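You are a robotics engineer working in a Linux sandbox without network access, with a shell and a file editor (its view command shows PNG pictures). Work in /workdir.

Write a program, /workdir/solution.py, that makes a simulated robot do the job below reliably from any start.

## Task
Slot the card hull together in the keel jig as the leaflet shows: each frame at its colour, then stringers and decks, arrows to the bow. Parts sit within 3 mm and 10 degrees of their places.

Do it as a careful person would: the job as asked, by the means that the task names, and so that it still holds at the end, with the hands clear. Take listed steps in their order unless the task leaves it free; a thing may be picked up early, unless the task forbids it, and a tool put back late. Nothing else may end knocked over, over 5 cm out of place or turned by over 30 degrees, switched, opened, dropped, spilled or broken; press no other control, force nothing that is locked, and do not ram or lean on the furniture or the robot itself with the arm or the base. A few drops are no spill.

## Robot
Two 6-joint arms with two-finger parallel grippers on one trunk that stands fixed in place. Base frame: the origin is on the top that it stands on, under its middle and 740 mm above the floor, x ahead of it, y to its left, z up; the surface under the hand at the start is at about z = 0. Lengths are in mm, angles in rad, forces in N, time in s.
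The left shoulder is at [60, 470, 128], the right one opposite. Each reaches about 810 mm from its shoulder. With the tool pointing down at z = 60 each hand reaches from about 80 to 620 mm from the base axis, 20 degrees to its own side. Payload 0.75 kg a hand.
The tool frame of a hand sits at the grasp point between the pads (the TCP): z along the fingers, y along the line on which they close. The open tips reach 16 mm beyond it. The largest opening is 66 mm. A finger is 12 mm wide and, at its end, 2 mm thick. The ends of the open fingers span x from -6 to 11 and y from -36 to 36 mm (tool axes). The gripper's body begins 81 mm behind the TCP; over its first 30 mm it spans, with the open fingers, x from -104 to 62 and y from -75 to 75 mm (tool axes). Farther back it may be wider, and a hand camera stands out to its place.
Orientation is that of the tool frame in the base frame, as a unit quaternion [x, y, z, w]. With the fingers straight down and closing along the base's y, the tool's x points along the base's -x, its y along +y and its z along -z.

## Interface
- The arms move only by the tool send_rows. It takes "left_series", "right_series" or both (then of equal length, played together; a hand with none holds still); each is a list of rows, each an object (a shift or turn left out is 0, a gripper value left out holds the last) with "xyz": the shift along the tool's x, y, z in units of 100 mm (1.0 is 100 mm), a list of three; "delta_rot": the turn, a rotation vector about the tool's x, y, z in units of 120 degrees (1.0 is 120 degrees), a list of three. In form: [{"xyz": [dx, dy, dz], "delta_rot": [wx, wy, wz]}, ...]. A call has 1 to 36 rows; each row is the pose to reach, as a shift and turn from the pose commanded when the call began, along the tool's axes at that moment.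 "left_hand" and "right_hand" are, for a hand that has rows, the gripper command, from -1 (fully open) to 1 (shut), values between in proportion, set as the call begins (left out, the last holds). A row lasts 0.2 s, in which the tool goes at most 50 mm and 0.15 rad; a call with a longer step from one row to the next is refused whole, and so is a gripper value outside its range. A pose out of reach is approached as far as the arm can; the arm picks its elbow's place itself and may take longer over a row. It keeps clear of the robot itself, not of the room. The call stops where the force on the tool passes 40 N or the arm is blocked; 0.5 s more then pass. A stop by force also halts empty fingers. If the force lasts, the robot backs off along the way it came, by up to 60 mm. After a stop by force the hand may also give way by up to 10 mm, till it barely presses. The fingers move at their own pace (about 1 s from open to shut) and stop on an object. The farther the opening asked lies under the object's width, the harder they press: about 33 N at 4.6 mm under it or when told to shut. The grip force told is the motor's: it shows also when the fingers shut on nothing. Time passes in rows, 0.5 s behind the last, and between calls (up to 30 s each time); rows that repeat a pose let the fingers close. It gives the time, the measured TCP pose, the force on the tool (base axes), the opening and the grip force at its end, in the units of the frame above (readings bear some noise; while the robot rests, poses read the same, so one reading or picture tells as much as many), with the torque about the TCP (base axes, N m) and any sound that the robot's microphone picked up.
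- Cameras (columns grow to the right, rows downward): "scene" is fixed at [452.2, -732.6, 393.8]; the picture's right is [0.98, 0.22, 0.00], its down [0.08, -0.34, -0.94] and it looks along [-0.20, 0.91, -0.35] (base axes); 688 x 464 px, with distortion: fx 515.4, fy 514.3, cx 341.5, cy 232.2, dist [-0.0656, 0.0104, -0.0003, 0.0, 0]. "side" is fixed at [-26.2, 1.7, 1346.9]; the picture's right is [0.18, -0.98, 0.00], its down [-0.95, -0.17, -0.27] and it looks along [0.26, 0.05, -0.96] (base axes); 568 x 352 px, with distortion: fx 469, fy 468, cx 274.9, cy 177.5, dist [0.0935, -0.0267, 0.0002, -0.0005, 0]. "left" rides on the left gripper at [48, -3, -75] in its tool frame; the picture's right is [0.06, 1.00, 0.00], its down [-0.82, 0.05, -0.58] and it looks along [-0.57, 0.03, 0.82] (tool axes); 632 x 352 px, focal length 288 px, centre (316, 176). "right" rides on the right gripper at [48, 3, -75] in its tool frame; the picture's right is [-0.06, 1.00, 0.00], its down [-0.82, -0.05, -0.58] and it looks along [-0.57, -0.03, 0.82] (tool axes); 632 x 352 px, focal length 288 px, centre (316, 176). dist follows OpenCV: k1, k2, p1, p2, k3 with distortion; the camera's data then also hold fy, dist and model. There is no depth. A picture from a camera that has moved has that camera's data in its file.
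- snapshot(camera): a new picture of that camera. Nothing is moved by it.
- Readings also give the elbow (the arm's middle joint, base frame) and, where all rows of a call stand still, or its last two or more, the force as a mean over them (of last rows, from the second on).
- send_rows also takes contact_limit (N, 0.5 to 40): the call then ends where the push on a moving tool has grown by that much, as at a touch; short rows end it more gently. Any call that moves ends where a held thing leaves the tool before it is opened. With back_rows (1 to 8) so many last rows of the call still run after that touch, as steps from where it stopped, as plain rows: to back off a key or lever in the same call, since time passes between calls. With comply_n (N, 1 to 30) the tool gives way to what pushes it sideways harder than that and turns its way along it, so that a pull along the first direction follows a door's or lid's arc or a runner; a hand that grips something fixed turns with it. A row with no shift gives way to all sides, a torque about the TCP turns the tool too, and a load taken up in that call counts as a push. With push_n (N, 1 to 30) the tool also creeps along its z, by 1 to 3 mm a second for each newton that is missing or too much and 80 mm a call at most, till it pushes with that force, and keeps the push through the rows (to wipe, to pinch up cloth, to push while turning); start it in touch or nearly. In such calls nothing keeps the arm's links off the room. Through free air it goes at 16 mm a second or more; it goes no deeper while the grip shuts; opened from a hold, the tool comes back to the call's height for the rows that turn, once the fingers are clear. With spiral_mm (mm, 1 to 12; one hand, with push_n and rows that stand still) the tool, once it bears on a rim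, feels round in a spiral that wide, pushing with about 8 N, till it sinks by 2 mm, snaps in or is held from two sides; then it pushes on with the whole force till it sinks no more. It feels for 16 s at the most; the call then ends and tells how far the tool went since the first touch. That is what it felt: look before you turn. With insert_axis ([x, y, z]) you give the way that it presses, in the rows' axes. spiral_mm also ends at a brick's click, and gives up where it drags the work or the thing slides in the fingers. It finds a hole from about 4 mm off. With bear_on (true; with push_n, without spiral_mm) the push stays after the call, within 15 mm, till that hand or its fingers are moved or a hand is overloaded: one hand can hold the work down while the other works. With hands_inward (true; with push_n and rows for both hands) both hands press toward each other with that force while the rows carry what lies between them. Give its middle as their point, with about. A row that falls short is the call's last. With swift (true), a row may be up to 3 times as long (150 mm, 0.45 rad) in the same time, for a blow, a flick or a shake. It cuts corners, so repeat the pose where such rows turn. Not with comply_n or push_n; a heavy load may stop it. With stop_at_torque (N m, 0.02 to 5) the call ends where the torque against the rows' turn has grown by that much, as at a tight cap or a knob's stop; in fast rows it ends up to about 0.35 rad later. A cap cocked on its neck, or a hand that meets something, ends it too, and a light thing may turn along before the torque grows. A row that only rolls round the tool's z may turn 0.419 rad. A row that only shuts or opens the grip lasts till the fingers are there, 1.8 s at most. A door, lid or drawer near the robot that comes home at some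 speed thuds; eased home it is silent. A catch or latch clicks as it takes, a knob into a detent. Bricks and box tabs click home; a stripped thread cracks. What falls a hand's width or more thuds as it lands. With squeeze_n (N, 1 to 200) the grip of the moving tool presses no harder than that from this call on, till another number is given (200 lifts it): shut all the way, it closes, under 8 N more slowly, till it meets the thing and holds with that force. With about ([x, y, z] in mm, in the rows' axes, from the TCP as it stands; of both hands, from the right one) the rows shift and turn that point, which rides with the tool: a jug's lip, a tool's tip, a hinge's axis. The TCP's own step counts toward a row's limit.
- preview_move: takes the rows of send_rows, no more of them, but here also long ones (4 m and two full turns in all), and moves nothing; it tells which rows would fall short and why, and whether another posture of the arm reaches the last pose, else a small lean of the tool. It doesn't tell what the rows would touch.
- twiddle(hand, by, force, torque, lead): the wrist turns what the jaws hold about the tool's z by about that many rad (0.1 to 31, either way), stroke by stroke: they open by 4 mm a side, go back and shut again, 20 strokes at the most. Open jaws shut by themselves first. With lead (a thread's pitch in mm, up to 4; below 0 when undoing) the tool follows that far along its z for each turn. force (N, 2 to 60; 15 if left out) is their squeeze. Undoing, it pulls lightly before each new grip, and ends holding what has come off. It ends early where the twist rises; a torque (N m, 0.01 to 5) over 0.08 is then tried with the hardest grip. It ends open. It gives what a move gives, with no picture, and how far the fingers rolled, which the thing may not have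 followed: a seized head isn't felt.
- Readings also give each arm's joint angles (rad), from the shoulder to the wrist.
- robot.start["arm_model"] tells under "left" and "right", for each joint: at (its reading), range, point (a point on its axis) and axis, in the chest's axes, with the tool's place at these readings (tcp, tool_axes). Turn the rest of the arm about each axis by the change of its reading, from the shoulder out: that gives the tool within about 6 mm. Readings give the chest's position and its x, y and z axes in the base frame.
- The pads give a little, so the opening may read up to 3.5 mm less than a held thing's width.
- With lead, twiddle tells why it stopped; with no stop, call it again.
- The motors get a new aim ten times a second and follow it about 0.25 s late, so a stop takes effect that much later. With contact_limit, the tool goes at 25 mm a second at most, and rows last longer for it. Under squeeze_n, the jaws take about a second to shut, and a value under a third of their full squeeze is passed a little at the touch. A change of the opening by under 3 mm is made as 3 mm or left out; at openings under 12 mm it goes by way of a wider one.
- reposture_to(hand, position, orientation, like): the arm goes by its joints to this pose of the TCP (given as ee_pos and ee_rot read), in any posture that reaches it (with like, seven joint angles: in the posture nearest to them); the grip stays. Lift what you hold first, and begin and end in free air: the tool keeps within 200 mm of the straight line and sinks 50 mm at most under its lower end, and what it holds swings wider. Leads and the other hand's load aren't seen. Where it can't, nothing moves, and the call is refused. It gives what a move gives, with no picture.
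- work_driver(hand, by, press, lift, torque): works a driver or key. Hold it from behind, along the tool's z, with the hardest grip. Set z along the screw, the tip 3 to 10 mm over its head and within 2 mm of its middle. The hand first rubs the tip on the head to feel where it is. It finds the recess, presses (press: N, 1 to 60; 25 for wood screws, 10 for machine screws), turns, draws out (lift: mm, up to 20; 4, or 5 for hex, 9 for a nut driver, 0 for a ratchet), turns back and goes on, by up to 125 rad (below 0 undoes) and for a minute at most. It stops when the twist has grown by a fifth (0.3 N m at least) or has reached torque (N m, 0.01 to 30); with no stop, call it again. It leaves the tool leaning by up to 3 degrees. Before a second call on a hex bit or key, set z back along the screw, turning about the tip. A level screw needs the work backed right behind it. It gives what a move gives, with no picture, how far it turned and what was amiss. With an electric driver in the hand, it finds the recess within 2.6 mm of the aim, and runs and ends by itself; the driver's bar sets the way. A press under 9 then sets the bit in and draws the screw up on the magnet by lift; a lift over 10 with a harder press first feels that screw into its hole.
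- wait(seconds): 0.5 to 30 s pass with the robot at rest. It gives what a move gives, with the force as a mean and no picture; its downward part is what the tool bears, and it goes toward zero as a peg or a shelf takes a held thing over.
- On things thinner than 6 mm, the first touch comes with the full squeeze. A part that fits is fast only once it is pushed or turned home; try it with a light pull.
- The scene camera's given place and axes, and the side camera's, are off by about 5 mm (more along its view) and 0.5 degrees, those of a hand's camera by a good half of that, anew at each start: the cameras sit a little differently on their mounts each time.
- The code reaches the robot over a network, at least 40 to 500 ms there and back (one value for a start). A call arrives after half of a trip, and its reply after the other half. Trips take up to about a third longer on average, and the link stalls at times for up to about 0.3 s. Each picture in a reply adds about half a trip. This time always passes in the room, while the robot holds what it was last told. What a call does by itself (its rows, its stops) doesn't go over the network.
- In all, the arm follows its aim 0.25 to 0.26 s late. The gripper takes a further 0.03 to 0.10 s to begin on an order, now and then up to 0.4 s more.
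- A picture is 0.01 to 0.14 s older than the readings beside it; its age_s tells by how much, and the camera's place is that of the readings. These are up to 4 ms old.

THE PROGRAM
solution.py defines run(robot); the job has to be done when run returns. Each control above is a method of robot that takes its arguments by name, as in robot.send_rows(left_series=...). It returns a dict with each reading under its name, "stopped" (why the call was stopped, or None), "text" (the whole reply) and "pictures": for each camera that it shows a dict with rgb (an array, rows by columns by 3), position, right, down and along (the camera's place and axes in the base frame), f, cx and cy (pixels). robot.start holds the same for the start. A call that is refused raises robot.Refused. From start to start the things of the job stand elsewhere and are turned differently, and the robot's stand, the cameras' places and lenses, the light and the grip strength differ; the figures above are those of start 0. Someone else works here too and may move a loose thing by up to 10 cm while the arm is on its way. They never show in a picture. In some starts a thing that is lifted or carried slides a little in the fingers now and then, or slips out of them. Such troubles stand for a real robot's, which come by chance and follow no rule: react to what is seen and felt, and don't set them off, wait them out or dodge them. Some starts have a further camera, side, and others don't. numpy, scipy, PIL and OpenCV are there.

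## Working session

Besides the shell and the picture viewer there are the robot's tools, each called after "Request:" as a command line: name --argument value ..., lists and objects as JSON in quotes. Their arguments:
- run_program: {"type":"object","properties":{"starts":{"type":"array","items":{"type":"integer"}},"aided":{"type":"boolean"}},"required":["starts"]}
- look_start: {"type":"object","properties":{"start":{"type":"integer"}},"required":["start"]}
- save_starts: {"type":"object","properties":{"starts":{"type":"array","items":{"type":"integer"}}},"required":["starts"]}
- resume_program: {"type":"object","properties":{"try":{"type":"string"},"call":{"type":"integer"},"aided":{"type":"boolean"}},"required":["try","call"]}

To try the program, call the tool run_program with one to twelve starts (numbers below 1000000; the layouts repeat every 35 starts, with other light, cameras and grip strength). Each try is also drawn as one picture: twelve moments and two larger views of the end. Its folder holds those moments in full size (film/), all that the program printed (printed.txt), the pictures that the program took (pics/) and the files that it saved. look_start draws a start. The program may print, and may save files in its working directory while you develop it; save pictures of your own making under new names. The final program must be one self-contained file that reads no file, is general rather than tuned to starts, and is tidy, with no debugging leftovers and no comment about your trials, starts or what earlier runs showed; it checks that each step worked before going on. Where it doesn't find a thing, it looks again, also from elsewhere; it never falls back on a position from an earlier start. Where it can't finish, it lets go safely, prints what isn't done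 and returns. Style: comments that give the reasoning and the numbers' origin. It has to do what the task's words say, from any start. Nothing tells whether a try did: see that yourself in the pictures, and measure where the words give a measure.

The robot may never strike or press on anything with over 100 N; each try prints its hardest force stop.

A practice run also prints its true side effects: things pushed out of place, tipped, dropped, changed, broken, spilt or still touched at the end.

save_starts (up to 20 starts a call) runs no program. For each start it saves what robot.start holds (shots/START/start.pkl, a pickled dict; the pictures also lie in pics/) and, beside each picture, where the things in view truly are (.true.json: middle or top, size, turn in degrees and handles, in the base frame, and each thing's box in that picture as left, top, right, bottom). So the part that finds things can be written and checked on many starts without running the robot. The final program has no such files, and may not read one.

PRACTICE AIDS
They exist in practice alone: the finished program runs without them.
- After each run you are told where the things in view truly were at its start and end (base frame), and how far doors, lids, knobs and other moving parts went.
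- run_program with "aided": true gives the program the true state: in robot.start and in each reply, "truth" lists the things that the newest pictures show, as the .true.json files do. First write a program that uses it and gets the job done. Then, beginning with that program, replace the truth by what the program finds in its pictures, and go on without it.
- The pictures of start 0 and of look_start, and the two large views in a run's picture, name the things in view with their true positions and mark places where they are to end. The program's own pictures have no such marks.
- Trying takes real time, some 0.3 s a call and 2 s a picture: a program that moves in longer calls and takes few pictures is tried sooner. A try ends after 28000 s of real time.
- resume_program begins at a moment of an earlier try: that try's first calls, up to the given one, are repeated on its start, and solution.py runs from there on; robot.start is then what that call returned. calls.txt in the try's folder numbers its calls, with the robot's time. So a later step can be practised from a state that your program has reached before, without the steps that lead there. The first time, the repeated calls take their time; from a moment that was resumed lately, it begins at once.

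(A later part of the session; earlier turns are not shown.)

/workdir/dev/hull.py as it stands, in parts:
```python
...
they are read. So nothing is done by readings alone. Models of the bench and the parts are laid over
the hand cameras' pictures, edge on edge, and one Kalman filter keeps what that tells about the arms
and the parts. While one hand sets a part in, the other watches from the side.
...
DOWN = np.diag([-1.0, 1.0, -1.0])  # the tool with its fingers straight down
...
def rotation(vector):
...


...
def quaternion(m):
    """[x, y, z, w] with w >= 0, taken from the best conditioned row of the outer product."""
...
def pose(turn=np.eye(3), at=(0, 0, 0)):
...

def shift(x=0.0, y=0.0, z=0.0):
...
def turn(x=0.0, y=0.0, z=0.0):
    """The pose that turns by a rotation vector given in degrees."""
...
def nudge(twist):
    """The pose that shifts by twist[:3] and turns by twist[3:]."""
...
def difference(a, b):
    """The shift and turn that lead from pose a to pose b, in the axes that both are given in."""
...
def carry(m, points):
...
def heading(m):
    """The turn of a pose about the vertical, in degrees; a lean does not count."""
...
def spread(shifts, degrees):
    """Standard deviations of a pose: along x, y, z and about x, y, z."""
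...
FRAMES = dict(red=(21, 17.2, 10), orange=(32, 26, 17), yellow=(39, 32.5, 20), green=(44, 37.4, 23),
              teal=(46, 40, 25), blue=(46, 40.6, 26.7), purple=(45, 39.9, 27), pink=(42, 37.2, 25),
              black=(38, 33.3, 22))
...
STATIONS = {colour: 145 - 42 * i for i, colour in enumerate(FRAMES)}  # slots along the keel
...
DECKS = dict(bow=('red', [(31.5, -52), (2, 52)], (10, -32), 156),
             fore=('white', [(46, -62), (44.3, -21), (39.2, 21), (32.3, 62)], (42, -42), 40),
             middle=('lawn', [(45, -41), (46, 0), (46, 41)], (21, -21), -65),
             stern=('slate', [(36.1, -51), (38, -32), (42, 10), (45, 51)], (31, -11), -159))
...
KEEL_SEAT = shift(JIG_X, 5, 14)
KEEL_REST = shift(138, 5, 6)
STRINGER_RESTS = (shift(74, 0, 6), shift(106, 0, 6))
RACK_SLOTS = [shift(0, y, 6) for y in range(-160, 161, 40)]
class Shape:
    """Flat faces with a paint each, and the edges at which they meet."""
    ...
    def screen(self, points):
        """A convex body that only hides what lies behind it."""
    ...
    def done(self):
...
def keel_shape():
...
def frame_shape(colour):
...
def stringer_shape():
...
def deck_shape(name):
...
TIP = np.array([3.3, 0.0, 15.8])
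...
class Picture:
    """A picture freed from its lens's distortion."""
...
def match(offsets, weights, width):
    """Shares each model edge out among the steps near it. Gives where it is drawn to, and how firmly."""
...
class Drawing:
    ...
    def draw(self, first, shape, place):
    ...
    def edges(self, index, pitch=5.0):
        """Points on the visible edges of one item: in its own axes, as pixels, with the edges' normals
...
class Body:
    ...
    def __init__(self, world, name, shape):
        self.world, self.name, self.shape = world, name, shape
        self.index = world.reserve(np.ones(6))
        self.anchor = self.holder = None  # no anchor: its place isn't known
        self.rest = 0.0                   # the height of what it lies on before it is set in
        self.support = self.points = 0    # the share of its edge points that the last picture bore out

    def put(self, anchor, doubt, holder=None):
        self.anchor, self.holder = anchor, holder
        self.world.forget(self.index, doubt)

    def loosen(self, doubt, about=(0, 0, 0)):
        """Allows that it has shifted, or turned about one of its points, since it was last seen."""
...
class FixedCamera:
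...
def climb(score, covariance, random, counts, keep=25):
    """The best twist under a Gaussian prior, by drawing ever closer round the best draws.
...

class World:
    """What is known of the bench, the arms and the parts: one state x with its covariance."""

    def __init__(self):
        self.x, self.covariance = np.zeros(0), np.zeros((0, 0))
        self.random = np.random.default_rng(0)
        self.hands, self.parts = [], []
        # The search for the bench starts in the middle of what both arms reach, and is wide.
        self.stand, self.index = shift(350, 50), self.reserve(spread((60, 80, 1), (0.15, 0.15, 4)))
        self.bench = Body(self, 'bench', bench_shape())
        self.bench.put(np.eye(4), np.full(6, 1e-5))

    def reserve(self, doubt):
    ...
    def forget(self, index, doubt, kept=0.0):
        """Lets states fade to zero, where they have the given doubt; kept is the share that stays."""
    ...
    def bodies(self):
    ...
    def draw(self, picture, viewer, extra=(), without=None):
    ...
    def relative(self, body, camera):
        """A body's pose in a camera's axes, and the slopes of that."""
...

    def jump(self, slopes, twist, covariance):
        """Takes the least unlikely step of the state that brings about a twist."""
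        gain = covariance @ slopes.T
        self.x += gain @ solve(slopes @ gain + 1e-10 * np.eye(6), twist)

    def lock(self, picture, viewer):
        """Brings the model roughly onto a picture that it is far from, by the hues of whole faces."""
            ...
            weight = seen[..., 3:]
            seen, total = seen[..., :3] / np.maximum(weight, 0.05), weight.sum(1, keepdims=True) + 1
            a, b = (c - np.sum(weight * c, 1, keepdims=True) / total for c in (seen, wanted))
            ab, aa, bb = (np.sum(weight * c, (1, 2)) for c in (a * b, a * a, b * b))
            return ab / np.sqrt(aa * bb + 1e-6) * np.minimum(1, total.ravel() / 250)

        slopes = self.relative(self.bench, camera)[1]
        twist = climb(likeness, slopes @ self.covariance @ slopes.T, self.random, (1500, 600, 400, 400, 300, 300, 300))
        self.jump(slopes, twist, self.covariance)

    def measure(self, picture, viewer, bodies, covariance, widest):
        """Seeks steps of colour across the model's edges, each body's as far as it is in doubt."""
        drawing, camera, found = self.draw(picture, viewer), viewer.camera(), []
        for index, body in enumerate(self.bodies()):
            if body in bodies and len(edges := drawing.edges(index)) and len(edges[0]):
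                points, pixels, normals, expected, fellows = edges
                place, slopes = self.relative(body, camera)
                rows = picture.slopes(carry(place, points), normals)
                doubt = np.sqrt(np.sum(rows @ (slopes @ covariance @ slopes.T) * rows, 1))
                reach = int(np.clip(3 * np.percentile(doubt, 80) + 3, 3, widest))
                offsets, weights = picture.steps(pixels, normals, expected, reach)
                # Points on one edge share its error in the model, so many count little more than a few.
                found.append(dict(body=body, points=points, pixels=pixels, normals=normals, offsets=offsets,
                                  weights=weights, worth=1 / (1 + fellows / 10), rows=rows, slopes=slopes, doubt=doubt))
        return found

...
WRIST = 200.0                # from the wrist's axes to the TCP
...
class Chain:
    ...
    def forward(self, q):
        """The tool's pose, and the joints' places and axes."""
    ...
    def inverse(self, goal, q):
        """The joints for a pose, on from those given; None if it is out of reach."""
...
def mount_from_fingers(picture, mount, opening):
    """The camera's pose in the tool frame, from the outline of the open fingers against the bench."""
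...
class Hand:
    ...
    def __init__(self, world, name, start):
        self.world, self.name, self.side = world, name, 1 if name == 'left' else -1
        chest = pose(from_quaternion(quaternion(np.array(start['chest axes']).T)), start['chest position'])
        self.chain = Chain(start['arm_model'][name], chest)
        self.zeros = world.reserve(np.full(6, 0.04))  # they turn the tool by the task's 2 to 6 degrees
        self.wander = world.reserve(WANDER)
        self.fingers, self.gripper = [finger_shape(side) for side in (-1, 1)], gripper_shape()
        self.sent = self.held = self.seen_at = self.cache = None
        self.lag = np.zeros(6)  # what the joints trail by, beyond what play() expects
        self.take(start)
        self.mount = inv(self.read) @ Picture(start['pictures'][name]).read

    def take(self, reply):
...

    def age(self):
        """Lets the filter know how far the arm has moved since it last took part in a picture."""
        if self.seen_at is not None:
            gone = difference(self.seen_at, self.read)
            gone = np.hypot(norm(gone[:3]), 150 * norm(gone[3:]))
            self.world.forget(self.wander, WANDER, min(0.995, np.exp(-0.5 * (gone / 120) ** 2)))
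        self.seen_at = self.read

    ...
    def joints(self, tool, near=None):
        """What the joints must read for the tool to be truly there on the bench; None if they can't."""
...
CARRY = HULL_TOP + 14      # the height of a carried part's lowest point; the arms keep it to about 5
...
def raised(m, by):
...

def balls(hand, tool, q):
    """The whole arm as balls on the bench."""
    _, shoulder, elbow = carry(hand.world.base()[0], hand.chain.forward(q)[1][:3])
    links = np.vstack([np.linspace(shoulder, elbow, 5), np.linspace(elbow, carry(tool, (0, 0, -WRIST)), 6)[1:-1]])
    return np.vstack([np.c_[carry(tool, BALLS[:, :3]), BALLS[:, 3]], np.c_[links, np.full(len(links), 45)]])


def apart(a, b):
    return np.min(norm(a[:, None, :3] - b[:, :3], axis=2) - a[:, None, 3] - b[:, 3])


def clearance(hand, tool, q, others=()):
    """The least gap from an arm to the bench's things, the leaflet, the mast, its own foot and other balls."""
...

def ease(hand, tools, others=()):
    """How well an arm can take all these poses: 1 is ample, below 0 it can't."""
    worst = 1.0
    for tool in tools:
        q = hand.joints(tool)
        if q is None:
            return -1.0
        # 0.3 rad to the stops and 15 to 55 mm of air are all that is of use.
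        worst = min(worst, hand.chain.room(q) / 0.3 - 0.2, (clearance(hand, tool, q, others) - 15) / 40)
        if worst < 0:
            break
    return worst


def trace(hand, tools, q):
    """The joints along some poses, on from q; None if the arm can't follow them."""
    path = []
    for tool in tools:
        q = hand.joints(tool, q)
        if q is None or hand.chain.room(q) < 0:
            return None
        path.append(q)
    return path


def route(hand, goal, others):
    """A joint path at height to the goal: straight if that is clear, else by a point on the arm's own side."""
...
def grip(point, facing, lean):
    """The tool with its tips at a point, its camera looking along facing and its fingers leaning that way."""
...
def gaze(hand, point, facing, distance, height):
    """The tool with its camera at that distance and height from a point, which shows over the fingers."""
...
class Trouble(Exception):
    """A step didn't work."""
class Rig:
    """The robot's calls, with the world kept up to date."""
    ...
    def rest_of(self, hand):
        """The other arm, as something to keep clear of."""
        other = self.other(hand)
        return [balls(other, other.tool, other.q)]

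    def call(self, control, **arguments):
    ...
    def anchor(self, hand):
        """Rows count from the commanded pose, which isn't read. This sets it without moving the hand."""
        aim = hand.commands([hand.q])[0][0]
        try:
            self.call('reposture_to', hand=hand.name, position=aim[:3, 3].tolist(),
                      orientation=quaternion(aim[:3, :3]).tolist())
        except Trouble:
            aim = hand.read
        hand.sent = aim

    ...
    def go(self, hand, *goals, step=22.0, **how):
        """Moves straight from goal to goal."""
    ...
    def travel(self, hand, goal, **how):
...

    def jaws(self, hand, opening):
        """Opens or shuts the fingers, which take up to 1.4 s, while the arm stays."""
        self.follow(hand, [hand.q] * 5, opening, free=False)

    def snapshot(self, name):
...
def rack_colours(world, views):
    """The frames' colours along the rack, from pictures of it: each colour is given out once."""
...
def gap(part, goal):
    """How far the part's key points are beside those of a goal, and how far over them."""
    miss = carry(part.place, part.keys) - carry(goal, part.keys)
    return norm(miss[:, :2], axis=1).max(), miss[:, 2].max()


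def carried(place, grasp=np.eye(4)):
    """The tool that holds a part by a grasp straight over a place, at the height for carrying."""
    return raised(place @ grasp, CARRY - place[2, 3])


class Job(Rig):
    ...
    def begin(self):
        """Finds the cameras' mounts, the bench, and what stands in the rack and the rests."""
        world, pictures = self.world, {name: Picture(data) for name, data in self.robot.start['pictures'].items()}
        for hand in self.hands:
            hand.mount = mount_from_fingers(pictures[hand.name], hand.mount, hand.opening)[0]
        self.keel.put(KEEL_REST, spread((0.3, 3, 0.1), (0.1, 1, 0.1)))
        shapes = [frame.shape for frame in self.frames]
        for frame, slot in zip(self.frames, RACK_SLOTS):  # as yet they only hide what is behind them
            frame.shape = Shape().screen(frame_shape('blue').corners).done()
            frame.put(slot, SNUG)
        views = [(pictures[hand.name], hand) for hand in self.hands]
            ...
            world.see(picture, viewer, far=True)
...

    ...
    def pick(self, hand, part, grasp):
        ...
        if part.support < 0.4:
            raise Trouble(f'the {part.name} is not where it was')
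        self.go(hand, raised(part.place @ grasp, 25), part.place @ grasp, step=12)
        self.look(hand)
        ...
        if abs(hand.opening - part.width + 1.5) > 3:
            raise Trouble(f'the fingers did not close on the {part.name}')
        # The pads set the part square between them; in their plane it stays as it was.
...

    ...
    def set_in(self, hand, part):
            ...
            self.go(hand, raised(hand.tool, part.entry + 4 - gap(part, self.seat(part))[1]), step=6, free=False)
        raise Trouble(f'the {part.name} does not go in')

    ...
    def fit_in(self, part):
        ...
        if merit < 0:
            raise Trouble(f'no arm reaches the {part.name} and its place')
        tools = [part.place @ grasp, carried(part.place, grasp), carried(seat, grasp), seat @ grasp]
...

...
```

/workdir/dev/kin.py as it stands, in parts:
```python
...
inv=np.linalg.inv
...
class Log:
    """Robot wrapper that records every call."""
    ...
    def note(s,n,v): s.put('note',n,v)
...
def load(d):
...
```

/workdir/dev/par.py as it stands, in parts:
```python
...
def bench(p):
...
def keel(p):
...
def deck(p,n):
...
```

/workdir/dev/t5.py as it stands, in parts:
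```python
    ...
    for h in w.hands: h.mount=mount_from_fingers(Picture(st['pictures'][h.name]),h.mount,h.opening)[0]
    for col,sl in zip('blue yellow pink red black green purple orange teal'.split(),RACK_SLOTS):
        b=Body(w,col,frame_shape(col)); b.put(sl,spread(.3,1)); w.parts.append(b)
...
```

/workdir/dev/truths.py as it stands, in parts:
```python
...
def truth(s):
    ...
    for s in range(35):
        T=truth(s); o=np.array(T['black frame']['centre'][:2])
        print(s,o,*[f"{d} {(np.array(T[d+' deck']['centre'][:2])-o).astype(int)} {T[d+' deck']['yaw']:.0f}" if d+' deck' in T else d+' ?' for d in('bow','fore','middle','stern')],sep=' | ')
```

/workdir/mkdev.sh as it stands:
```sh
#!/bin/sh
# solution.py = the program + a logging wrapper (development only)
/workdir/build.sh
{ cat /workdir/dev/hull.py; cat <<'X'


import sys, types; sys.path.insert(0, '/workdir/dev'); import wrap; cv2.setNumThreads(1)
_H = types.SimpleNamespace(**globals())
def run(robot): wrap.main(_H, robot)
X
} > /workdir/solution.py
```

```bash
cd /workdir; cp -r src src_006; python3 - <<'E'
import re
p='src/d_world.py'; s=open(p).read()
s=s.replace('''        self.rest = 0.0                   # the height of what it lies on before it is set in
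        self.support = self.points = 0    # the share of its edge points that the last picture bore out

    def put(self, anchor, doubt, holder=None):
        self.anchor, self.holder = anchor, holder
        self.world.forget(self.index, doubt)
''','''        self.rest = 0.0                   # the height of what it lies on before it is set in

    def put(self, anchor, doubt, about=(0, 0, 0)):
        self.anchor = anchor
        self.world.forget(self.index, spread(0.01, 0.01))
        self.loosen(doubt, about)
''')
s=s.replace('''        self.bench.put(np.eye(4), np.full(6, 1e-5))
''','''        self.bench.put(np.eye(4), np.zeros(6))
        self.edges = []  # what the last fit found of each body in each picture
''')
s=s.replace('''    def jump(self, slopes, twist, covariance):
        """Takes the least unlikely step of the state that brings about a twist."""
        gain = covariance @ slopes.T
        self.x += gain @ solve(slopes @ gain + 1e-10 * np.eye(6), twist)

''','')
s=s.replace('''class World:''','''def least_steps(slopes, covariance):
    """The least unlikely steps of the state that bring about each of six twists."""
    gain = covariance @ slopes.T
    return gain @ inv(slopes @ gain + 1e-10 * np.eye(6))


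class World:''')
s=s.replace("        self.jump(slopes, twist, self.covariance)\n","        self.x += least_steps(slopes, self.covariance) @ twist\n")
s=s[:s.index('    def measure(')]+'''    def measure(self, views, bodies, covariance, widest):
        """Seeks steps of colour across the model's edges, each body's as far as it is in doubt."""
        found = []
        for picture, viewer in views:
            drawing, camera = self.draw(picture, viewer), viewer.camera()
            for index, body in enumerate(self.bodies()):
                if body not in bodies or not len(body.shape.edges) or not len((edges := drawing.edges(index))[0]):
                    continue
                points, pixels, normals, expected, fellows = edges
                place, slopes = self.relative(body, camera)
                rows = picture.slopes(carry(place, points), normals)
                doubt = np.sqrt(np.sum(rows @ (slopes @ covariance @ slopes.T) * rows, 1))
                reach = int(np.clip(3 * np.percentile(doubt, 80) + 3, 3, widest))
                offsets, weights = picture.steps(pixels, normals, expected, reach)
                # Points on one edge share its error in the model, so many count little more than a few.
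                found.append(dict(picture=picture, viewer=viewer, body=body, points=points, pixels=pixels,
                                  normals=normals, offsets=offsets, weights=weights, worth=1 / (1 + fellows / 10),
                                  rows=rows, slopes=slopes, doubt=doubt))
        return found

    def search(self, found, covariance):
        """Moves the first body, and all that goes with it, to where most edges meet a step."""
        if sum(len(f['rows']) for f in found) < 8:
            return
        lead = found[0]['slopes']
        steps = least_steps(lead, covariance)
        rows = np.vstack([f['rows'] @ (f['slopes'] @ steps) for f in found]).astype(np.float32)
        offsets, weights, worth, doubt = (np.concatenate([f[key] for f in found]).astype(np.float32)
                                          for key in ('offsets', 'weights', 'worth', 'doubt'))
        some = self.random.choice(len(rows), min(len(rows), 250), replace=False, p=worth / worth.sum())
        rows, offsets, weights = rows[some], offsets[some].T, weights[some].T
        widths = np.geomspace(np.clip(0.5 * np.median(doubt), 1, 3), 0.8, 5).tolist()

        def met(twists, stage):
            moved = twists.astype(np.float32) @ rows.T
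            return np.max([w / (1 + ((o - moved) / widths[stage]) ** 2) for o, w in zip(offsets, weights)], 0).mean(1)

        self.x += steps @ climb(met, lead @ covariance @ lead.T, self.random, (1200, 500, 300, 300, 300))

    def refine(self, found, prior, widths):
        """Gauss-Newton steps on the edges and the prior. Gives the covariance that results."""
        known = information = inv(self.covariance)
        for width in widths:
            information, pull = known.copy(), known @ (prior - self.x)
            for f in found:
                place, slopes = self.relative(f['body'], f['viewer'].camera())
                points = carry(place, f['points'])
                gone = np.sum((f['picture'].pixels(points) - f['pixels']) * f['normals'], 1)
                miss, firm = match(f['offsets'] - gone[:, None], f['weights'], width)
                f['support'] = np.average(firm, weights=f['worth'])
                rows = f['picture'].slopes(points, f['normals'])
                weighted = rows.T * firm * f['worth'] / width**2
                information += slopes.T @ (weighted @ rows) @ slopes
                pull += slopes.T @ (weighted @ miss)
            self.x += solve(information, pull)
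        return inv(information)

    def fit(self, views, doubtful, far):
        """Moves the state onto some pictures. Gives the covariance that goes with it, and the edges."""
        prior, covariance, fixed = self.x.copy(), self.covariance, []
        steady = [body for body in self.bodies() if body not in doubtful and body.holder is None]
        for picture, viewer in views:
            if far:
                self.lock(picture, viewer)
                slopes = self.relative(self.bench, viewer.camera())[1]
                covariance = inv(inv(covariance) + slopes.T @ np.diag(spread(6, 1) ** -2) @ slopes)
            found = self.measure([(picture, viewer)], steady, covariance, 14)
            self.search(found, covariance)
            fixed += self.measure([(picture, viewer)], steady, covariance, 5) if far else found
            covariance = self.refine(fixed, prior, (1.5, 1.5, 1, 1))
        # The doubtful bodies are sought one by one, once the rest is in place, in all pictures at once.
        for body in doubtful:
            self.search(self.measure(views, [body], covariance, 24), covariance)
        found = self.measure(views, self.bodies(), covariance, 4)
        return self.refine(found, prior, (1.5, 1.2, 1, 0.8, 0.8, 0.8)), found

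    def support(self, body, fewest=12, unseen=0.0):
        """The share of a body's edge points that the last fit bore out, in the picture that did it worst."""
        return min([f['support'] for f in self.edges if f['body'] is body and len(f['rows']) >= fewest], default=unseen)

    def see(self, views, doubtful=(), far=False):
        """Takes pictures in, each with its viewer, and tells if they fitted.

        A true fit bears out 55 to 80 % of the edges and a false one under half, so a poor fit is tried
        again from farther off and the best is kept. A glimpse of the bench is too little to judge by.
        """
        prior, fits = self.x, []
        for attempt in range(4):
            self.x = prior.copy()
            covariance, self.edges = self.fit(views, doubtful, far or attempt > 1)
            fits.append((self.support(self.bench, 80, unseen=0.0 if attempt else 1.0), self.x, covariance, self.edges))
            if fits[-1][0] > 0.55:
                break
        support, self.x, covariance, self.edges = max(fits, key=lambda fit: fit[0])
        if support < 0.35:
            self.x = prior
            return False
        self.covariance = (covariance + covariance.T) / 2
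        return True

    def seek(self, views, part, guesses, about=(0, 0, 0), bonus=None):
        """Fits a part from guesses at its pose, each with its doubt, and tells if the best one is borne out.

        Without a bonus that tells like poses apart, the first good fit is taken.
        """
        fits = [(0.42, part.anchor, self.x, self.covariance)]  # as it was; wrong fits reach about 0.35
        for guess, doubt in guesses:
            self.x, self.covariance = fits[0][2].copy(), fits[0][3].copy()
            part.put(guess, doubt, about)
            merit = self.see(views, [part]) * self.support(part)
            if merit > fits[0][0]:
                fits.append((merit + (bonus() if bonus else 0), guess, self.x, self.covariance))
            if merit > 0.55 and not bonus:
                break
        _, part.anchor, self.x, self.covariance = max(fits, key=lambda fit: fit[0])
        return len(fits) > 1
'''
open(p,'w').write(s)

p='src/e_hand.py'; s=open(p).read()
s=s.replace("self.sent = self.held = self.seen_at = self.cache = None","self.sent = self.seen_at = self.cache = None")
s=s.replace('''        self.mount = inv(self.read) @ Picture(start['pictures'][name]).read
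''','''        self.mount = self.told_mount = inv(self.read) @ Picture(start['pictures'][name]).read
''')
s=s.replace('''    def age(self):''','''    def take_picture(self, picture):
        """The joints creep after a move, so the picture's own pose is newer than the last readings."""
        self.read = picture.read @ inv(self.told_mount)
        fine = self.chain.inverse(self.read, self.q)
        self.q = self.q if fine is None else fine

    def age(self):''')
open(p,'w').write(s)

p='src/f_room.py'; s=open(p).read()
s=s[:s.index('def ease(')]+'''def ease(hand, tools, others=()):
    """How well an arm can take all these poses: 1 is ample, 0 not at all."""
    room = air = 1.0
    for tool in tools:
        q = hand.joints(tool)
        if q is None:
            return 0.0
        # 0.36 rad to the stops and 55 mm of air are all that is of use; a fifth or so is the least.
        room = min(room, hand.chain.room(q) / 0.3 - 0.2)
        air = min(air, (clearance(hand, tool, q, others) - 15) / 40)
        if min(room, air) <= 0:
            return 0.0
    return np.sqrt(room * air)


'''+s[s.index('def trace('):]
s=s.replace('''def balls(hand, tool, q):''','''def rocked(tool, x, y, roll):
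    """The tool turned about its wrist and rolled about itself, in degrees: the big joints stay."""
    wrist = carry(tool, (0, 0, -WRIST))
    return shift(*wrist) @ turn(x, y) @ shift(*-wrist) @ tool @ turn(z=roll)


def balls(hand, tool, q):''')
s=s.replace('''def apart(a, b):''','''def balls_of(part, place):
    """A part as a row of balls along its y."""
    low, high = part.shape.corners.min(0), part.shape.corners.max(0)
    middles = np.linspace(low, high, 9) * (0, 1, 0) + (low + high) / 2 * (1, 0, 1)
    return np.c_[carry(place, middles), np.full(9, np.hypot(*(high - low)[::2]) / 2)]


def apart(a, b):''')
open(p,'w').write(s)

p='src/g_rig.py'; s=open(p).read()
s=s.replace('''        """The other arm, as something to keep clear of."""
        other = self.other(hand)
        return [balls(other, other.tool, other.q)]
''','''        """The other arm and its load, as something to keep clear of."""
        other = self.other(hand)
        return [balls(other, other.tool, other.q)] + [balls_of(p, p.place) for p in self.world.parts if p.holder is other]
''')
s=s[:s.index('    def jaws(')]+'''    def relax(self, hand):
        """Takes back what the command lies beyond the hand, so that it presses on nothing."""
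        self.follow(hand, [hand.q], free=False)

    def jaws(self, hand, opening):
        """Opens or shuts the fingers, which take up to 1.4 s, while the arm stays."""
        self.follow(hand, [hand.q] * 5, opening, free=False)

    def view(self, hand):
        picture = Picture(self.robot.snapshot(camera=hand.name)['pictures'][hand.name])
        hand.take_picture(picture)
        for each in self.hands:
            each.age()
        return picture, hand

    def look(self, hand):
        """Takes a picture with a hand's camera into the filter."""
        view = self.view(hand)
        if not self.world.see([view]):
            raise Trouble(f'the {hand.name} camera does not make out the bench')
        return view

    def take_stand(self, hand, stands, others=()):
        """Takes an empty hand to the first of some poses that suits the arm and is clear of the others."""
        others = self.rest_of(hand) + list(others)
        for least, tool in itertools.product((0.6, 0.2), stands):
            if tool[2, 3] > CARRY + 25 and ease(hand, [tool], others) > least:
                if path := route(hand, tool, self.rest_of(hand)):
                    return self.follow(hand, path, 66)
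        raise Trouble(f'the {hand.name} arm finds no place to look from')

    def stand_by(self, hand, point, facings, others=()):
        """Has a hand watch a point from the side, from as near as may be to one of the facings."""
        views = sorted(itertools.product(facings, (0, 20, -20, 40, -40), (190, 230, 280, 340, 420), (120, 170)),
                       key=lambda view: abs(view[1]) / 90 + view[2] / 300 + view[3] / 600)
        self.take_stand(hand, [gaze(hand, point, facing + off, *rest) for facing, off, *rest in views], others)

    def overlook(self, hand, point, height, facings=range(-180, 180, 45)):
        """Has a hand look down on a point. It turns as little as it can."""
        now = heading(hand.tool @ pose(DOWN))
        stands = [gaze(hand, point, facing, height * slant, height) for slant in (0.35, 0.7, 0, 1.1)
                  for facing in sorted(facings, key=lambda facing: abs((facing - now + 180) % 360 - 180))]
        if min(apart(balls(hand, stands[0], hand.q), other) for other in self.rest_of(hand)) < 60:
            self.withdraw(self.other(hand))
        self.take_stand(hand, stands)

    def withdraw(self, hand):
        """Takes an empty hand up and to its own side."""
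        point = carry(self.world.base()[0], (260, 300 * hand.side, 200))
        self.take_stand(hand, [grip(point, facing * hand.side, 0) for facing in (-45, 0, -90)])
'''
s=s.replace('''                      orientation=quaternion(aim[:3, :3]).tolist())''','''                      orientation=quaternion(aim[:3, :3]).tolist(), like=np.insert(hand.q, 2, 0).tolist())''')
open(p,'w').write(s)

p='src/h_find.py'; s=open(p).read()
s+='''

def arrow_contrast(world, view, deck):
    """How much darker a picture is than the deck's paint where the deck's arrow should be, from 0 to 1."""
    drawing = world.draw(*view)
    own = drawing.owner == world.bodies().index(deck)
    inked, bare = (view[0].hues[..., 0][(own & (drawing.paints == paint))[drawing.face]]
                   for paint in ('ink', deck.shape.paints[1]))
    return np.clip(np.median(bare) - np.median(inked), 0, 1) if min(len(inked), len(bare)) > 4 else 0.0
'''
open(p,'w').write(s)
E
cat > src/i_parts.py <<'E'


# ---------------------------------------------------------------- the parts

SNUG = spread((0.3, 0.3, 0.1), (1, 1, 1))  # how a part stands in its slot in the rack
LOOSE = spread((4, 4, 0.3), (0.2, 0.2, 3))  # how well spot() tells the pose of a part that lies free


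class Part(Body):
    """A part with what the hands must know of it.

    seat     its place in the keel's axes
    entry    the height over the seat at which it first meets something
    throats  the heights at which a mouth ends in its slot: there it can catch
    across   its axis along which the fingers close; width is what they then hold
    keys     the points that have to be in line for it to go in
    grips    the tool's poses in its axes, each with a merit from 0 to 1
    facings  the directions from which the other hand best watches it go in
    """

    def __init__(self, world, name, shape, seat, entry, throats, across, width, keys, grips, facings):
        super().__init__(world, name, shape)
        self.seat, self.entry, self.throats, self.across, self.width = seat, entry, throats, across, width
        self.keys, self.grips, self.facings = np.array(keys, float), grips, facings
        self.hint = None  # where it was last made out, while its place isn't known
        world.parts.append(self)

    def sliding(self, slack):
        """The doubt of a part between the pads: they keep it square, but in their plane it can slide."""
        square = np.arange(3) == self.across
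        return spread(np.where(square, 0.3, slack), np.where(square, slack, 0.5))


def kit(world):
    """The parts in the leaflet's order."""
    def grips(points, facings, leans, best_lean):
        return [(grip(np.array(point, float), facing, lean), 1 - abs(lean - best_lean) / 100 - abs(point[1]) / 400)
                for point in points for facing in facings for lean in leans]

    # Keel and stringers are taken between two slots; the keel low down, so that it can't swing.
    parts = [Part(world, 'keel', keel_shape(), np.eye(4), 18, [13.5], 0, 4, [(0, -205, 0), (0, 174, 0)],
                  grips([(0, y, 32) for y in (-86, -44, -2, 40, 82, 124)], (90, -90), range(0, 31, 10), 0), (45, -45))]
    # A frame is taken 10 deep and beside its middle, where the tips don't meet the keel and its tabs.
    for colour, y in STATIONS.items():
        parts.append(Part(world, colour + ' frame', frame_shape(colour), shift(0, y, 2), 50, [42, 22], 1, 4,
                          [(0, 0, 0), (0, 0, 24)], grips([(-13, 0, 40)], (0,), range(15, 36, 5), 20), (90, -90)))
    for name, x in (('far', 22), ('near', -22)):
        parts.append(Part(world, name + ' stringer', stringer_shape(), shift(x, -44, 36), 16, [12], 0, 4,
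                          [(0, -140, 0), (0, 140, 0)],
                          grips([(0, y, 8) for y in (-42, 0, 42)], (90, -90), range(0, 31, 10), 0), (45, -45)))
    # A deck is taken by its knob, across the keel: then the camera sees one of its slots.
    for name, (_, _, slots, y) in DECKS.items():
        parts.append(Part(world, name + ' deck', deck_shape(name), shift(0, y, 52), 8, [8], 0, 24,
                          [(0, s, 0) for s in slots],
                          grips([(0, np.mean(slots), 8.5)], (90, -90), range(-30, 31, 10), 0), (90, -90)))
    return parts
E
cat > src/j_job.py <<'E'


# ---------------------------------------------------------------- the job

# Points to look down on, in the base frame, that between them show all of the table that the arms reach.
SURVEY = [(x, y * side) for side in (1, -1) for x, y in ((370, 330), (140, 260), (170, 60), (330, 480), (480, 200))]
SHELF = 22.0  # the tops of the rack's cheeks: both arms reach them, and nothing else lies there


def gap(part, goal):
    """How far the part's key points are beside those of a goal, and how far over them."""
    miss = carry(part.place, part.keys) - carry(goal, part.keys)
    return norm(miss[:, :2], axis=1).max(), miss[:, 2].max()


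def carried(place, grasp=np.eye(4)):
    """The tool that holds a part by a grasp straight over a place, at the height for carrying."""
    return raised(place @ grasp, CARRY - place[2, 3])


def on_table(points):
    """Which points lie where a part of this kit can be: another kit has the table from y = -420 on."""
    return (np.abs(points[:, :2] - (-100, 100)) < (380, 530)).all(1)


class Job(Rig):
    def __init__(self, robot):
        super().__init__(robot)
        self.parts = kit(self.world)
        self.keel, self.frames, self.stringers, self.decks = self.parts[0], self.parts[1:10], self.parts[10:12], self.parts[12:]

    def seat(self, part):
        return KEEL_SEAT if part is self.keel else self.keel.place @ part.seat

    def seated(self, part):
        """Half of what the task allows, so that the error of measuring fits in too."""
        return part.anchor is not None and max(gap(part, self.seat(part))) < 1.5

    def nearest(self, point):
        return self.hands[bool(carry(inv(self.world.base()[0]), point)[1] < 0)]

    # ------------------------------------------------------------ finding things

    def begin(self):
        """Finds the cameras' mounts, the bench, and what stands in the rack and the rests."""
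        world, pictures = self.world, {name: Picture(data) for name, data in self.robot.start['pictures'].items()}
        for hand in self.hands:
            hand.mount = mount_from_fingers(pictures[hand.name], hand.mount, hand.opening)[0]
        self.keel.put(KEEL_REST, spread((0.3, 3, 0.1), (0.1, 1, 0.1)))
        shapes = [frame.shape for frame in self.frames]
        for frame, slot in zip(self.frames, RACK_SLOTS):  # as yet they only hide what is behind them
            frame.shape = Shape().screen(frame_shape('blue').corners).done()
            frame.put(slot, SNUG)
        views = [(pictures[hand.name], hand) for hand in self.hands]
        for view in [(pictures['scene'], FixedCamera(world, pictures['scene']))] + views:
            world.see([view], far=True)
        for frame, shape in zip(self.frames, shapes):
            frame.shape, frame.anchor = shape, None
        colours = rack_colours(world, views)
        for colour, frame in zip(FRAMES, self.frames):
            frame.put(RACK_SLOTS[colours.index(colour)], SNUG)
        for stringer, rest in zip(self.stringers, STRINGER_RESTS):
            stringer.rest = rest[2, 3]
            stringer.put(rest, spread((0.3, 5, 0.1), (0.1, 1, 0.1)))

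    def inspect(self, part):
        """Looks closely where a part was last made out, and takes its pose if it is there or near by."""
        world, middle = self.world, part.hint[:3, 3]
        hand = self.nearest(middle)
        self.overlook(hand, middle, 220)
        view = self.look(hand)
        # Someone may have moved it by 100 mm; a deck's own half-length comes on top.
        found, score = spot(world, *view, part, lambda points: on_table(points) & (norm(points - middle, axis=1) < 170))
        if score < 0.4:
            return False
        if norm(found[:2, 3] - middle[:2]) > 40:
            self.overlook(hand, found[:3, 3], 220)
            view = self.look(hand)
        # The colour tells where it lies; its outline and its arrow tell which way round.
        knob = shift(*part.keys.mean(0))
        guesses = [(found @ centre @ turn(z=yaw) @ inv(centre), LOOSE)
                   for centre, yaw in ((knob, 0), (knob, 180), (np.eye(4), 180), (knob, 90), (knob, -90))]
        return world.seek([view], part, guesses, bonus=lambda: 0.3 * arrow_contrast(world, view, part))

    def locate(self, part):
        """Finds a part whose place isn't known: where it was last made out, else all over the table."""
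        if part.hint is not None and self.inspect(part):
            return
        base = self.world.base()[0]
        points = [carry(base, (x, y, 0)) for x, y in SURVEY]
        if part.hint is not None:
            points.sort(key=lambda point: norm(point - part.hint[:3, 3]))
        for point in points:
            hand = self.nearest(point)
            self.overlook(hand, point, 340)
            view = self.look(hand)
            for each in self.decks:
                if each.anchor is None and (each is part or each.hint is None):
                    found, score = spot(self.world, *view, each, on_table)
                    each.hint = found if score > 0.45 else None
            if part.hint is not None and self.inspect(part):
                return
        raise Trouble(f'the {part.name} is nowhere to be seen')

    def watch(self, hand, part):
        """Finds a held part with both cameras at once. It may have slid in the fingers at any time."""
        views = [self.view(self.other(hand)), self.view(hand)]
        self.keel.loosen(spread(0.1, (0.02, 0.3, 0.02)))
        guesses = [(part.own(), part.sliding(slack)) for slack in (2, 4, 8, 8)]
        if not self.world.seek(views, part, guesses, carry(inv(part.own()), TIP)):
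            raise Trouble(f'the cameras do not make out the {part.name} in the hand')

    # ------------------------------------------------------------ planning

    def plan(self, part, places):
        """The hand and the grasp that best suit all the places, and how well; 0 if none does."""
        options = []
        for hand, (grasp, merit) in itertools.product(self.hands, part.grips):
            room = ease(hand, [tool for place in places for tool in (place @ grasp, carried(place, grasp))])
            options.append((room + merit if room > 0.2 else 0.0, hand, grasp))
        return max(options, key=lambda option: option[0])

    def clear_the_way(self, hand, part, grasp, places, anyway=False):
        """Has the other hand watch the last of some places, from where it is clear of this hand's work there."""
        other, taken = self.other(hand), []
        for place in places:
            for tool in (place @ grasp, carried(place, grasp)):
                q = hand.joints(tool)
                taken += [balls(hand, tool, hand.q if q is None else q), balls_of(part, tool @ inv(grasp))]
        if anyway or clearance(other, other.tool, other.q, taken) < 30:
            self.stand_by(other, places[-1][:3, 3] + (0, 0, 30), part.facings, taken)

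    # ------------------------------------------------------------ handling

    def bring(self, hand, part, goal, **how):
        self.go(hand, goal @ inv(part.own()), **how)

    def confirm(self, hand, part, slack):
        """Makes sure with the hand's own camera that a part is still where it was."""
        guesses = [(part.place, spread((by, by, 0.3), (0.5, 0.5, by / 3))) for by in (slack, 3 * slack)]
        if not self.world.seek([self.view(hand)], part, guesses):
            part.hint, part.anchor = part.place, None
            raise Trouble(f'the {part.name} is not where it was')

    def pick(self, hand, part, grasp):
        self.travel(hand, raised(part.place @ grasp, CARRY - carry(part.place @ grasp, TIP)[2]), opening=66)
        self.confirm(hand, part, 3)
        self.go(hand, raised(part.place @ grasp, 25), step=12, opening=part.width + 18)
        self.confirm(hand, part, 1)
        self.go(hand, part.place @ grasp, step=8)
        self.look(hand)
        for _ in range(3):
            miss = inv(part.place @ grasp) @ hand.tool
            if abs(miss[1, 3]) < 1.2 and norm(miss[:3, 3]) < 2:
                break
            self.go(hand, part.place @ grasp)
        held = inv(hand.tool) @ part.place
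        self.jaws(hand, 0)
        if not self.holds(hand, part):
            part.hint, part.anchor = part.place, None
            raise Trouble(f'the fingers did not close on the {part.name}')
        # The pads set the part square between them; in their plane it stays as it was.
        normal = held[:3, part.across] * np.sign(held[1, part.across])
        held = shift(*TIP) @ pose(rotation(np.cross(normal, (0, 1, 0)))) @ shift(*-TIP) @ held
        held[1, 3] = 0
        part.holder = hand
        part.put(held, part.sliding(0.5), carry(inv(held), TIP))
        self.go(hand, raised(hand.tool, 25), step=8, free=False)
        self.rise(hand)

    @staticmethod
    def holds(hand, part):
        """The pads give, so the opening reads about 1.3 under the width; empty fingers read 0."""
        return -3 < hand.opening - part.width < 2

    def rise(self, hand):
        """Takes a hand straight up till it and its load are over all that is on the bench."""
        lowest = min([carry(hand.tool, TIP)[2] - 10] + [carry(part.place, part.shape.corners)[:, 2].min()
                                                        for part in self.parts if part.holder is hand])
        if lowest < CARRY - 5:
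            self.go(hand, raised(hand.tool, CARRY - lowest), step=14)

    def feel_in(self, hand, part, height, width):
        """Bears lightly on a caught part and rocks the wrist, ever wider up to some mm, till it drops in."""
        goal = raised(self.seat(part), max(height, gap(part, self.seat(part))[1] - 3)) @ inv(part.own())
        angles = np.arange(30)
        reach = np.degrees(width / 240) * np.minimum(1, (angles + 4) / 16)  # the part is 240 from the wrist
        self.go(hand, *[rocked(goal, 0.6 * r * np.sin(0.55 * a), r * np.sin(0.8 * a), 0.8 * r * np.sin(1.3 * a))
                        for a, r in zip(angles, reach)], goal, free=False)

    def lower(self, hand, part, height, width):
        """Takes a held part down the line of its seat, and tells if it got to that height over it."""
        for caught in (False, True):
            if caught:
                self.feel_in(hand, part, height, width)
            self.bring(hand, part, raised(self.seat(part), height), step=4, free=False)
            # In free air the arm ends within 2 of its goal.
            if gap(part, self.seat(part))[1] < max(height + 3.5, 1.5):
                return True
        return False

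    def set_in(self, hand, part):
        for width in (2, 3, 4, 4):
            over = part.entry + 5
            self.bring(hand, part, raised(self.seat(part), over), step=8, free=False)
            self.watch(hand, part)
            if gap(part, self.seat(part))[0] > 1.5:
                self.bring(hand, part, raised(self.seat(part), over))
            # The arm gives 1 mm to 2 N. So no step ends more than 7 beyond a throat, nor 2 beyond the seat.
            all(self.lower(hand, part, height, width) for height in [throat - 7 for throat in part.throats] + [-2])
            self.relax(hand)
            self.watch(hand, part)
            if self.seated(part):
                return
        raise Trouble(f'the {part.name} does not go in')

    def let_go(self, hand, part):
        place = part.place
        self.jaws(hand, part.width + 12)
        part.holder = None
        part.put(place, spread(1, 1.5))
        self.go(hand, raised(hand.tool, 15), step=8)
        self.rise(hand)
        guesses = [(place, spread(slack, slack)) for slack in (1, 3)]
        if not self.world.seek([self.view(self.other(hand)), self.view(hand)], part, guesses):
            raise Trouble(f'the {part.name} is not where it was let go')

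    def pass_on(self, part):
        """Lays a deck that no one arm can both take and set in on the emptied rack, for the other arm."""
        level = carry(self.world.base()[0], (350, 0, 0))[1]
        spots = [shift(0, y, SHELF) @ turn(z=yaw) for y in (level, level + 40, level - 40) if abs(y) < 130 for yaw in (0, 180)]
        plans = [(self.plan(part, [part.place, shelf]), self.plan(part, [shelf, self.seat(part)])[0], shelf) for shelf in spots]
        (merit, hand, grasp), onward, shelf = max(plans, key=lambda plan: min(plan[0][0], plan[1]))
        if not (merit and onward):
            raise Trouble(f'no arm reaches the {part.name}')
        self.clear_the_way(hand, part, grasp, [part.place, shelf])
        self.pick(hand, part, grasp)
        self.travel(hand, carried(shelf, inv(part.own())))
        self.clear_the_way(hand, part, grasp, [shelf], anyway=True)
        self.watch(hand, part)
        self.bring(hand, part, raised(shelf, 8), step=12)
        self.bring(hand, part, raised(shelf, -1.5), step=3, free=False)
        self.relax(hand)
        part.rest = SHELF
        self.let_go(hand, part)

    def fit_in(self, part):
        """Takes a part from wherever it is to its seat."""
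        if part.anchor is None:
            self.locate(part)
        if part.holder is None:
            merit, hand, grasp = self.plan(part, [part.place, self.seat(part)])
            if not merit and part in self.decks:
                self.pass_on(part)
                merit, hand, grasp = self.plan(part, [part.place, self.seat(part)])
            if not merit:
                raise Trouble(f'no arm reaches the {part.name} and its place')
            self.clear_the_way(hand, part, grasp, [part.place, self.seat(part)])
            self.pick(hand, part, grasp)
        hand, grasp = part.holder, inv(part.own())
        self.travel(hand, carried(self.seat(part), grasp))
        self.clear_the_way(hand, part, grasp, [self.seat(part)], anyway=True)
        self.watch(hand, part)
        self.set_in(hand, part)
        self.let_go(hand, part)

    def recover(self, part):
        """Notes if the part is lost, and takes the hands up."""
        if part.holder and not self.holds(part.holder, part):
            part.hint, part.anchor, part.holder = part.place, None, None
        for hand in self.hands:
            if part.holder is not hand and hand.opening < part.width + 8:
                self.jaws(hand, part.width + 12)
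            self.rise(hand)

    def run(self):
        self.begin()
        for part in self.parts:
            for _ in range(4):
                try:
                    self.fit_in(part)
                except Trouble as trouble:
                    print(f'{trouble}; trying again')
                    self.recover(part)
                if part.holder is None and self.seated(part):
                    break
            else:
                raise Trouble(f'the {part.name} is not in its place')
        for hand in self.hands:
            self.withdraw(hand)


def run(robot):
    Job(robot).run()
E
cat > dev/wrap.py <<'E'
"""Development wrapper: logs, overlays, checkpoints."""
import sys, time, pickle, os, traceback, glob
import numpy as np, cv2
from kin import Log
np.set_printoptions(suppress=True, linewidth=220, precision=1)
def overlay(H,picture,world,viewer,sc=2):
    found=world.measure([(picture,viewer)],world.bodies(),world.covariance,3)
    im=cv2.resize(np.ascontiguousarray(picture.rgb[:,:,::-1]),None,fx=sc,fy=sc,interpolation=cv2.INTER_CUBIC)
    for f in found:
        r,w=H.match(f['offsets'],f['weights'],0.8)
        for p,n,k in zip(f['pixels'],f['normals'],w):
            c=(0,255,0) if k>0.5 else (255,0,255)
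            t=np.array([n[1],-n[0]])*1.2; a=((p+t+0.5)*sc-0.5)*16; b=((p-t+0.5)*sc-0.5)*16
            cv2.line(im,tuple(a.astype(int).tolist()),tuple(b.astype(int).tolist()),c,1,cv2.LINE_AA,4)
    return im
def d6(H,a,b):
    d=H.difference(a,b); return np.r_[d[:3],np.degrees(d[3:])]
def plain(v): return isinstance(v,(np.ndarray,float,int,bool,type(None),str))
def state_of(job):
    w=job.world
    return dict(x=w.x.copy(),cov=w.covariance.copy(),stand=w.stand,
        hands=[{k:v for k,v in vars(h).items() if plain(v) and k!='cache'} for h in job.hands],
        parts=[(dict(anchor=p.anchor,hint=p.hint,rest=p.rest,seat=p.seat),p.holder and p.holder.name) for p in job.parts])
def restore(job,s):
    w=job.world; w.x=s['x'].copy(); w.covariance=s['cov'].copy(); w.stand=s['stand']
    for h,d in zip(job.hands,s['hands']): vars(h).update(d); h.cache=None
    for p,(d,hn) in zip(job.parts,s['parts']):
        vars(p).update(d); p.holder=next((h for h in job.hands if h.name==hn),None)
def instrument(H, save=True):
    S=dict(t=0,n=0,pic=0,deep=0)
    call0=H.Rig.call
    def call(self,control,**k):
        S['job']=self
        r=call0(self,control,**k); S['t']=r['time']; S['n']+=1; S['r']=r
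        if r['stopped'] or 'out of reach' in r['text']: print('   !!',control,r['stopped'] or 'out of reach')
        for line in r['text'].split('\n'):
            if 'sound' in line or 'thud' in line or 'click' in line: print('   !!',line[:200])
        return r
    H.Rig.call=call
    follow0=H.Rig.follow
    def follow(self,hand,path,*a,**k):
        w=self.world; want=w.base()[0]@hand.chain.forward(path[-1]+w.x[hand.zeros])[0]@H.nudge(w.x[hand.wander])
        try: follow0(self,hand,path,*a,**k)
        finally:
            print(f"  {S['t']:6.1f} c{S['n']+S['pic']} {hand.name[0]} {len(path):2} to {want[:3,3]} miss {d6(H,want,hand.tool)} open {hand.opening} F {np.round(S['r'][hand.name+'_force'])}")
    H.Rig.follow=follow
    view0=H.Rig.view
    def view(self,hand):
        S['pic']+=1; S['job']=self; v=view0(self,hand); v[0].no=S['pic']; return v
    H.Rig.view=view
    def tally(w,b): return ' '.join(f"{f['support']:.2f}/{len(f['rows'])}" for f in w.edges if f['body'] is b)
    def where(b):
        d=d6(H,S['job'].seat(b),b.place)
        return f"off {d}" if np.linalg.norm(d[:2])<30 else f"at {b.place[:3,3]} {H.heading(b.place):.1f}"
    def keep(w,views):
        if save:
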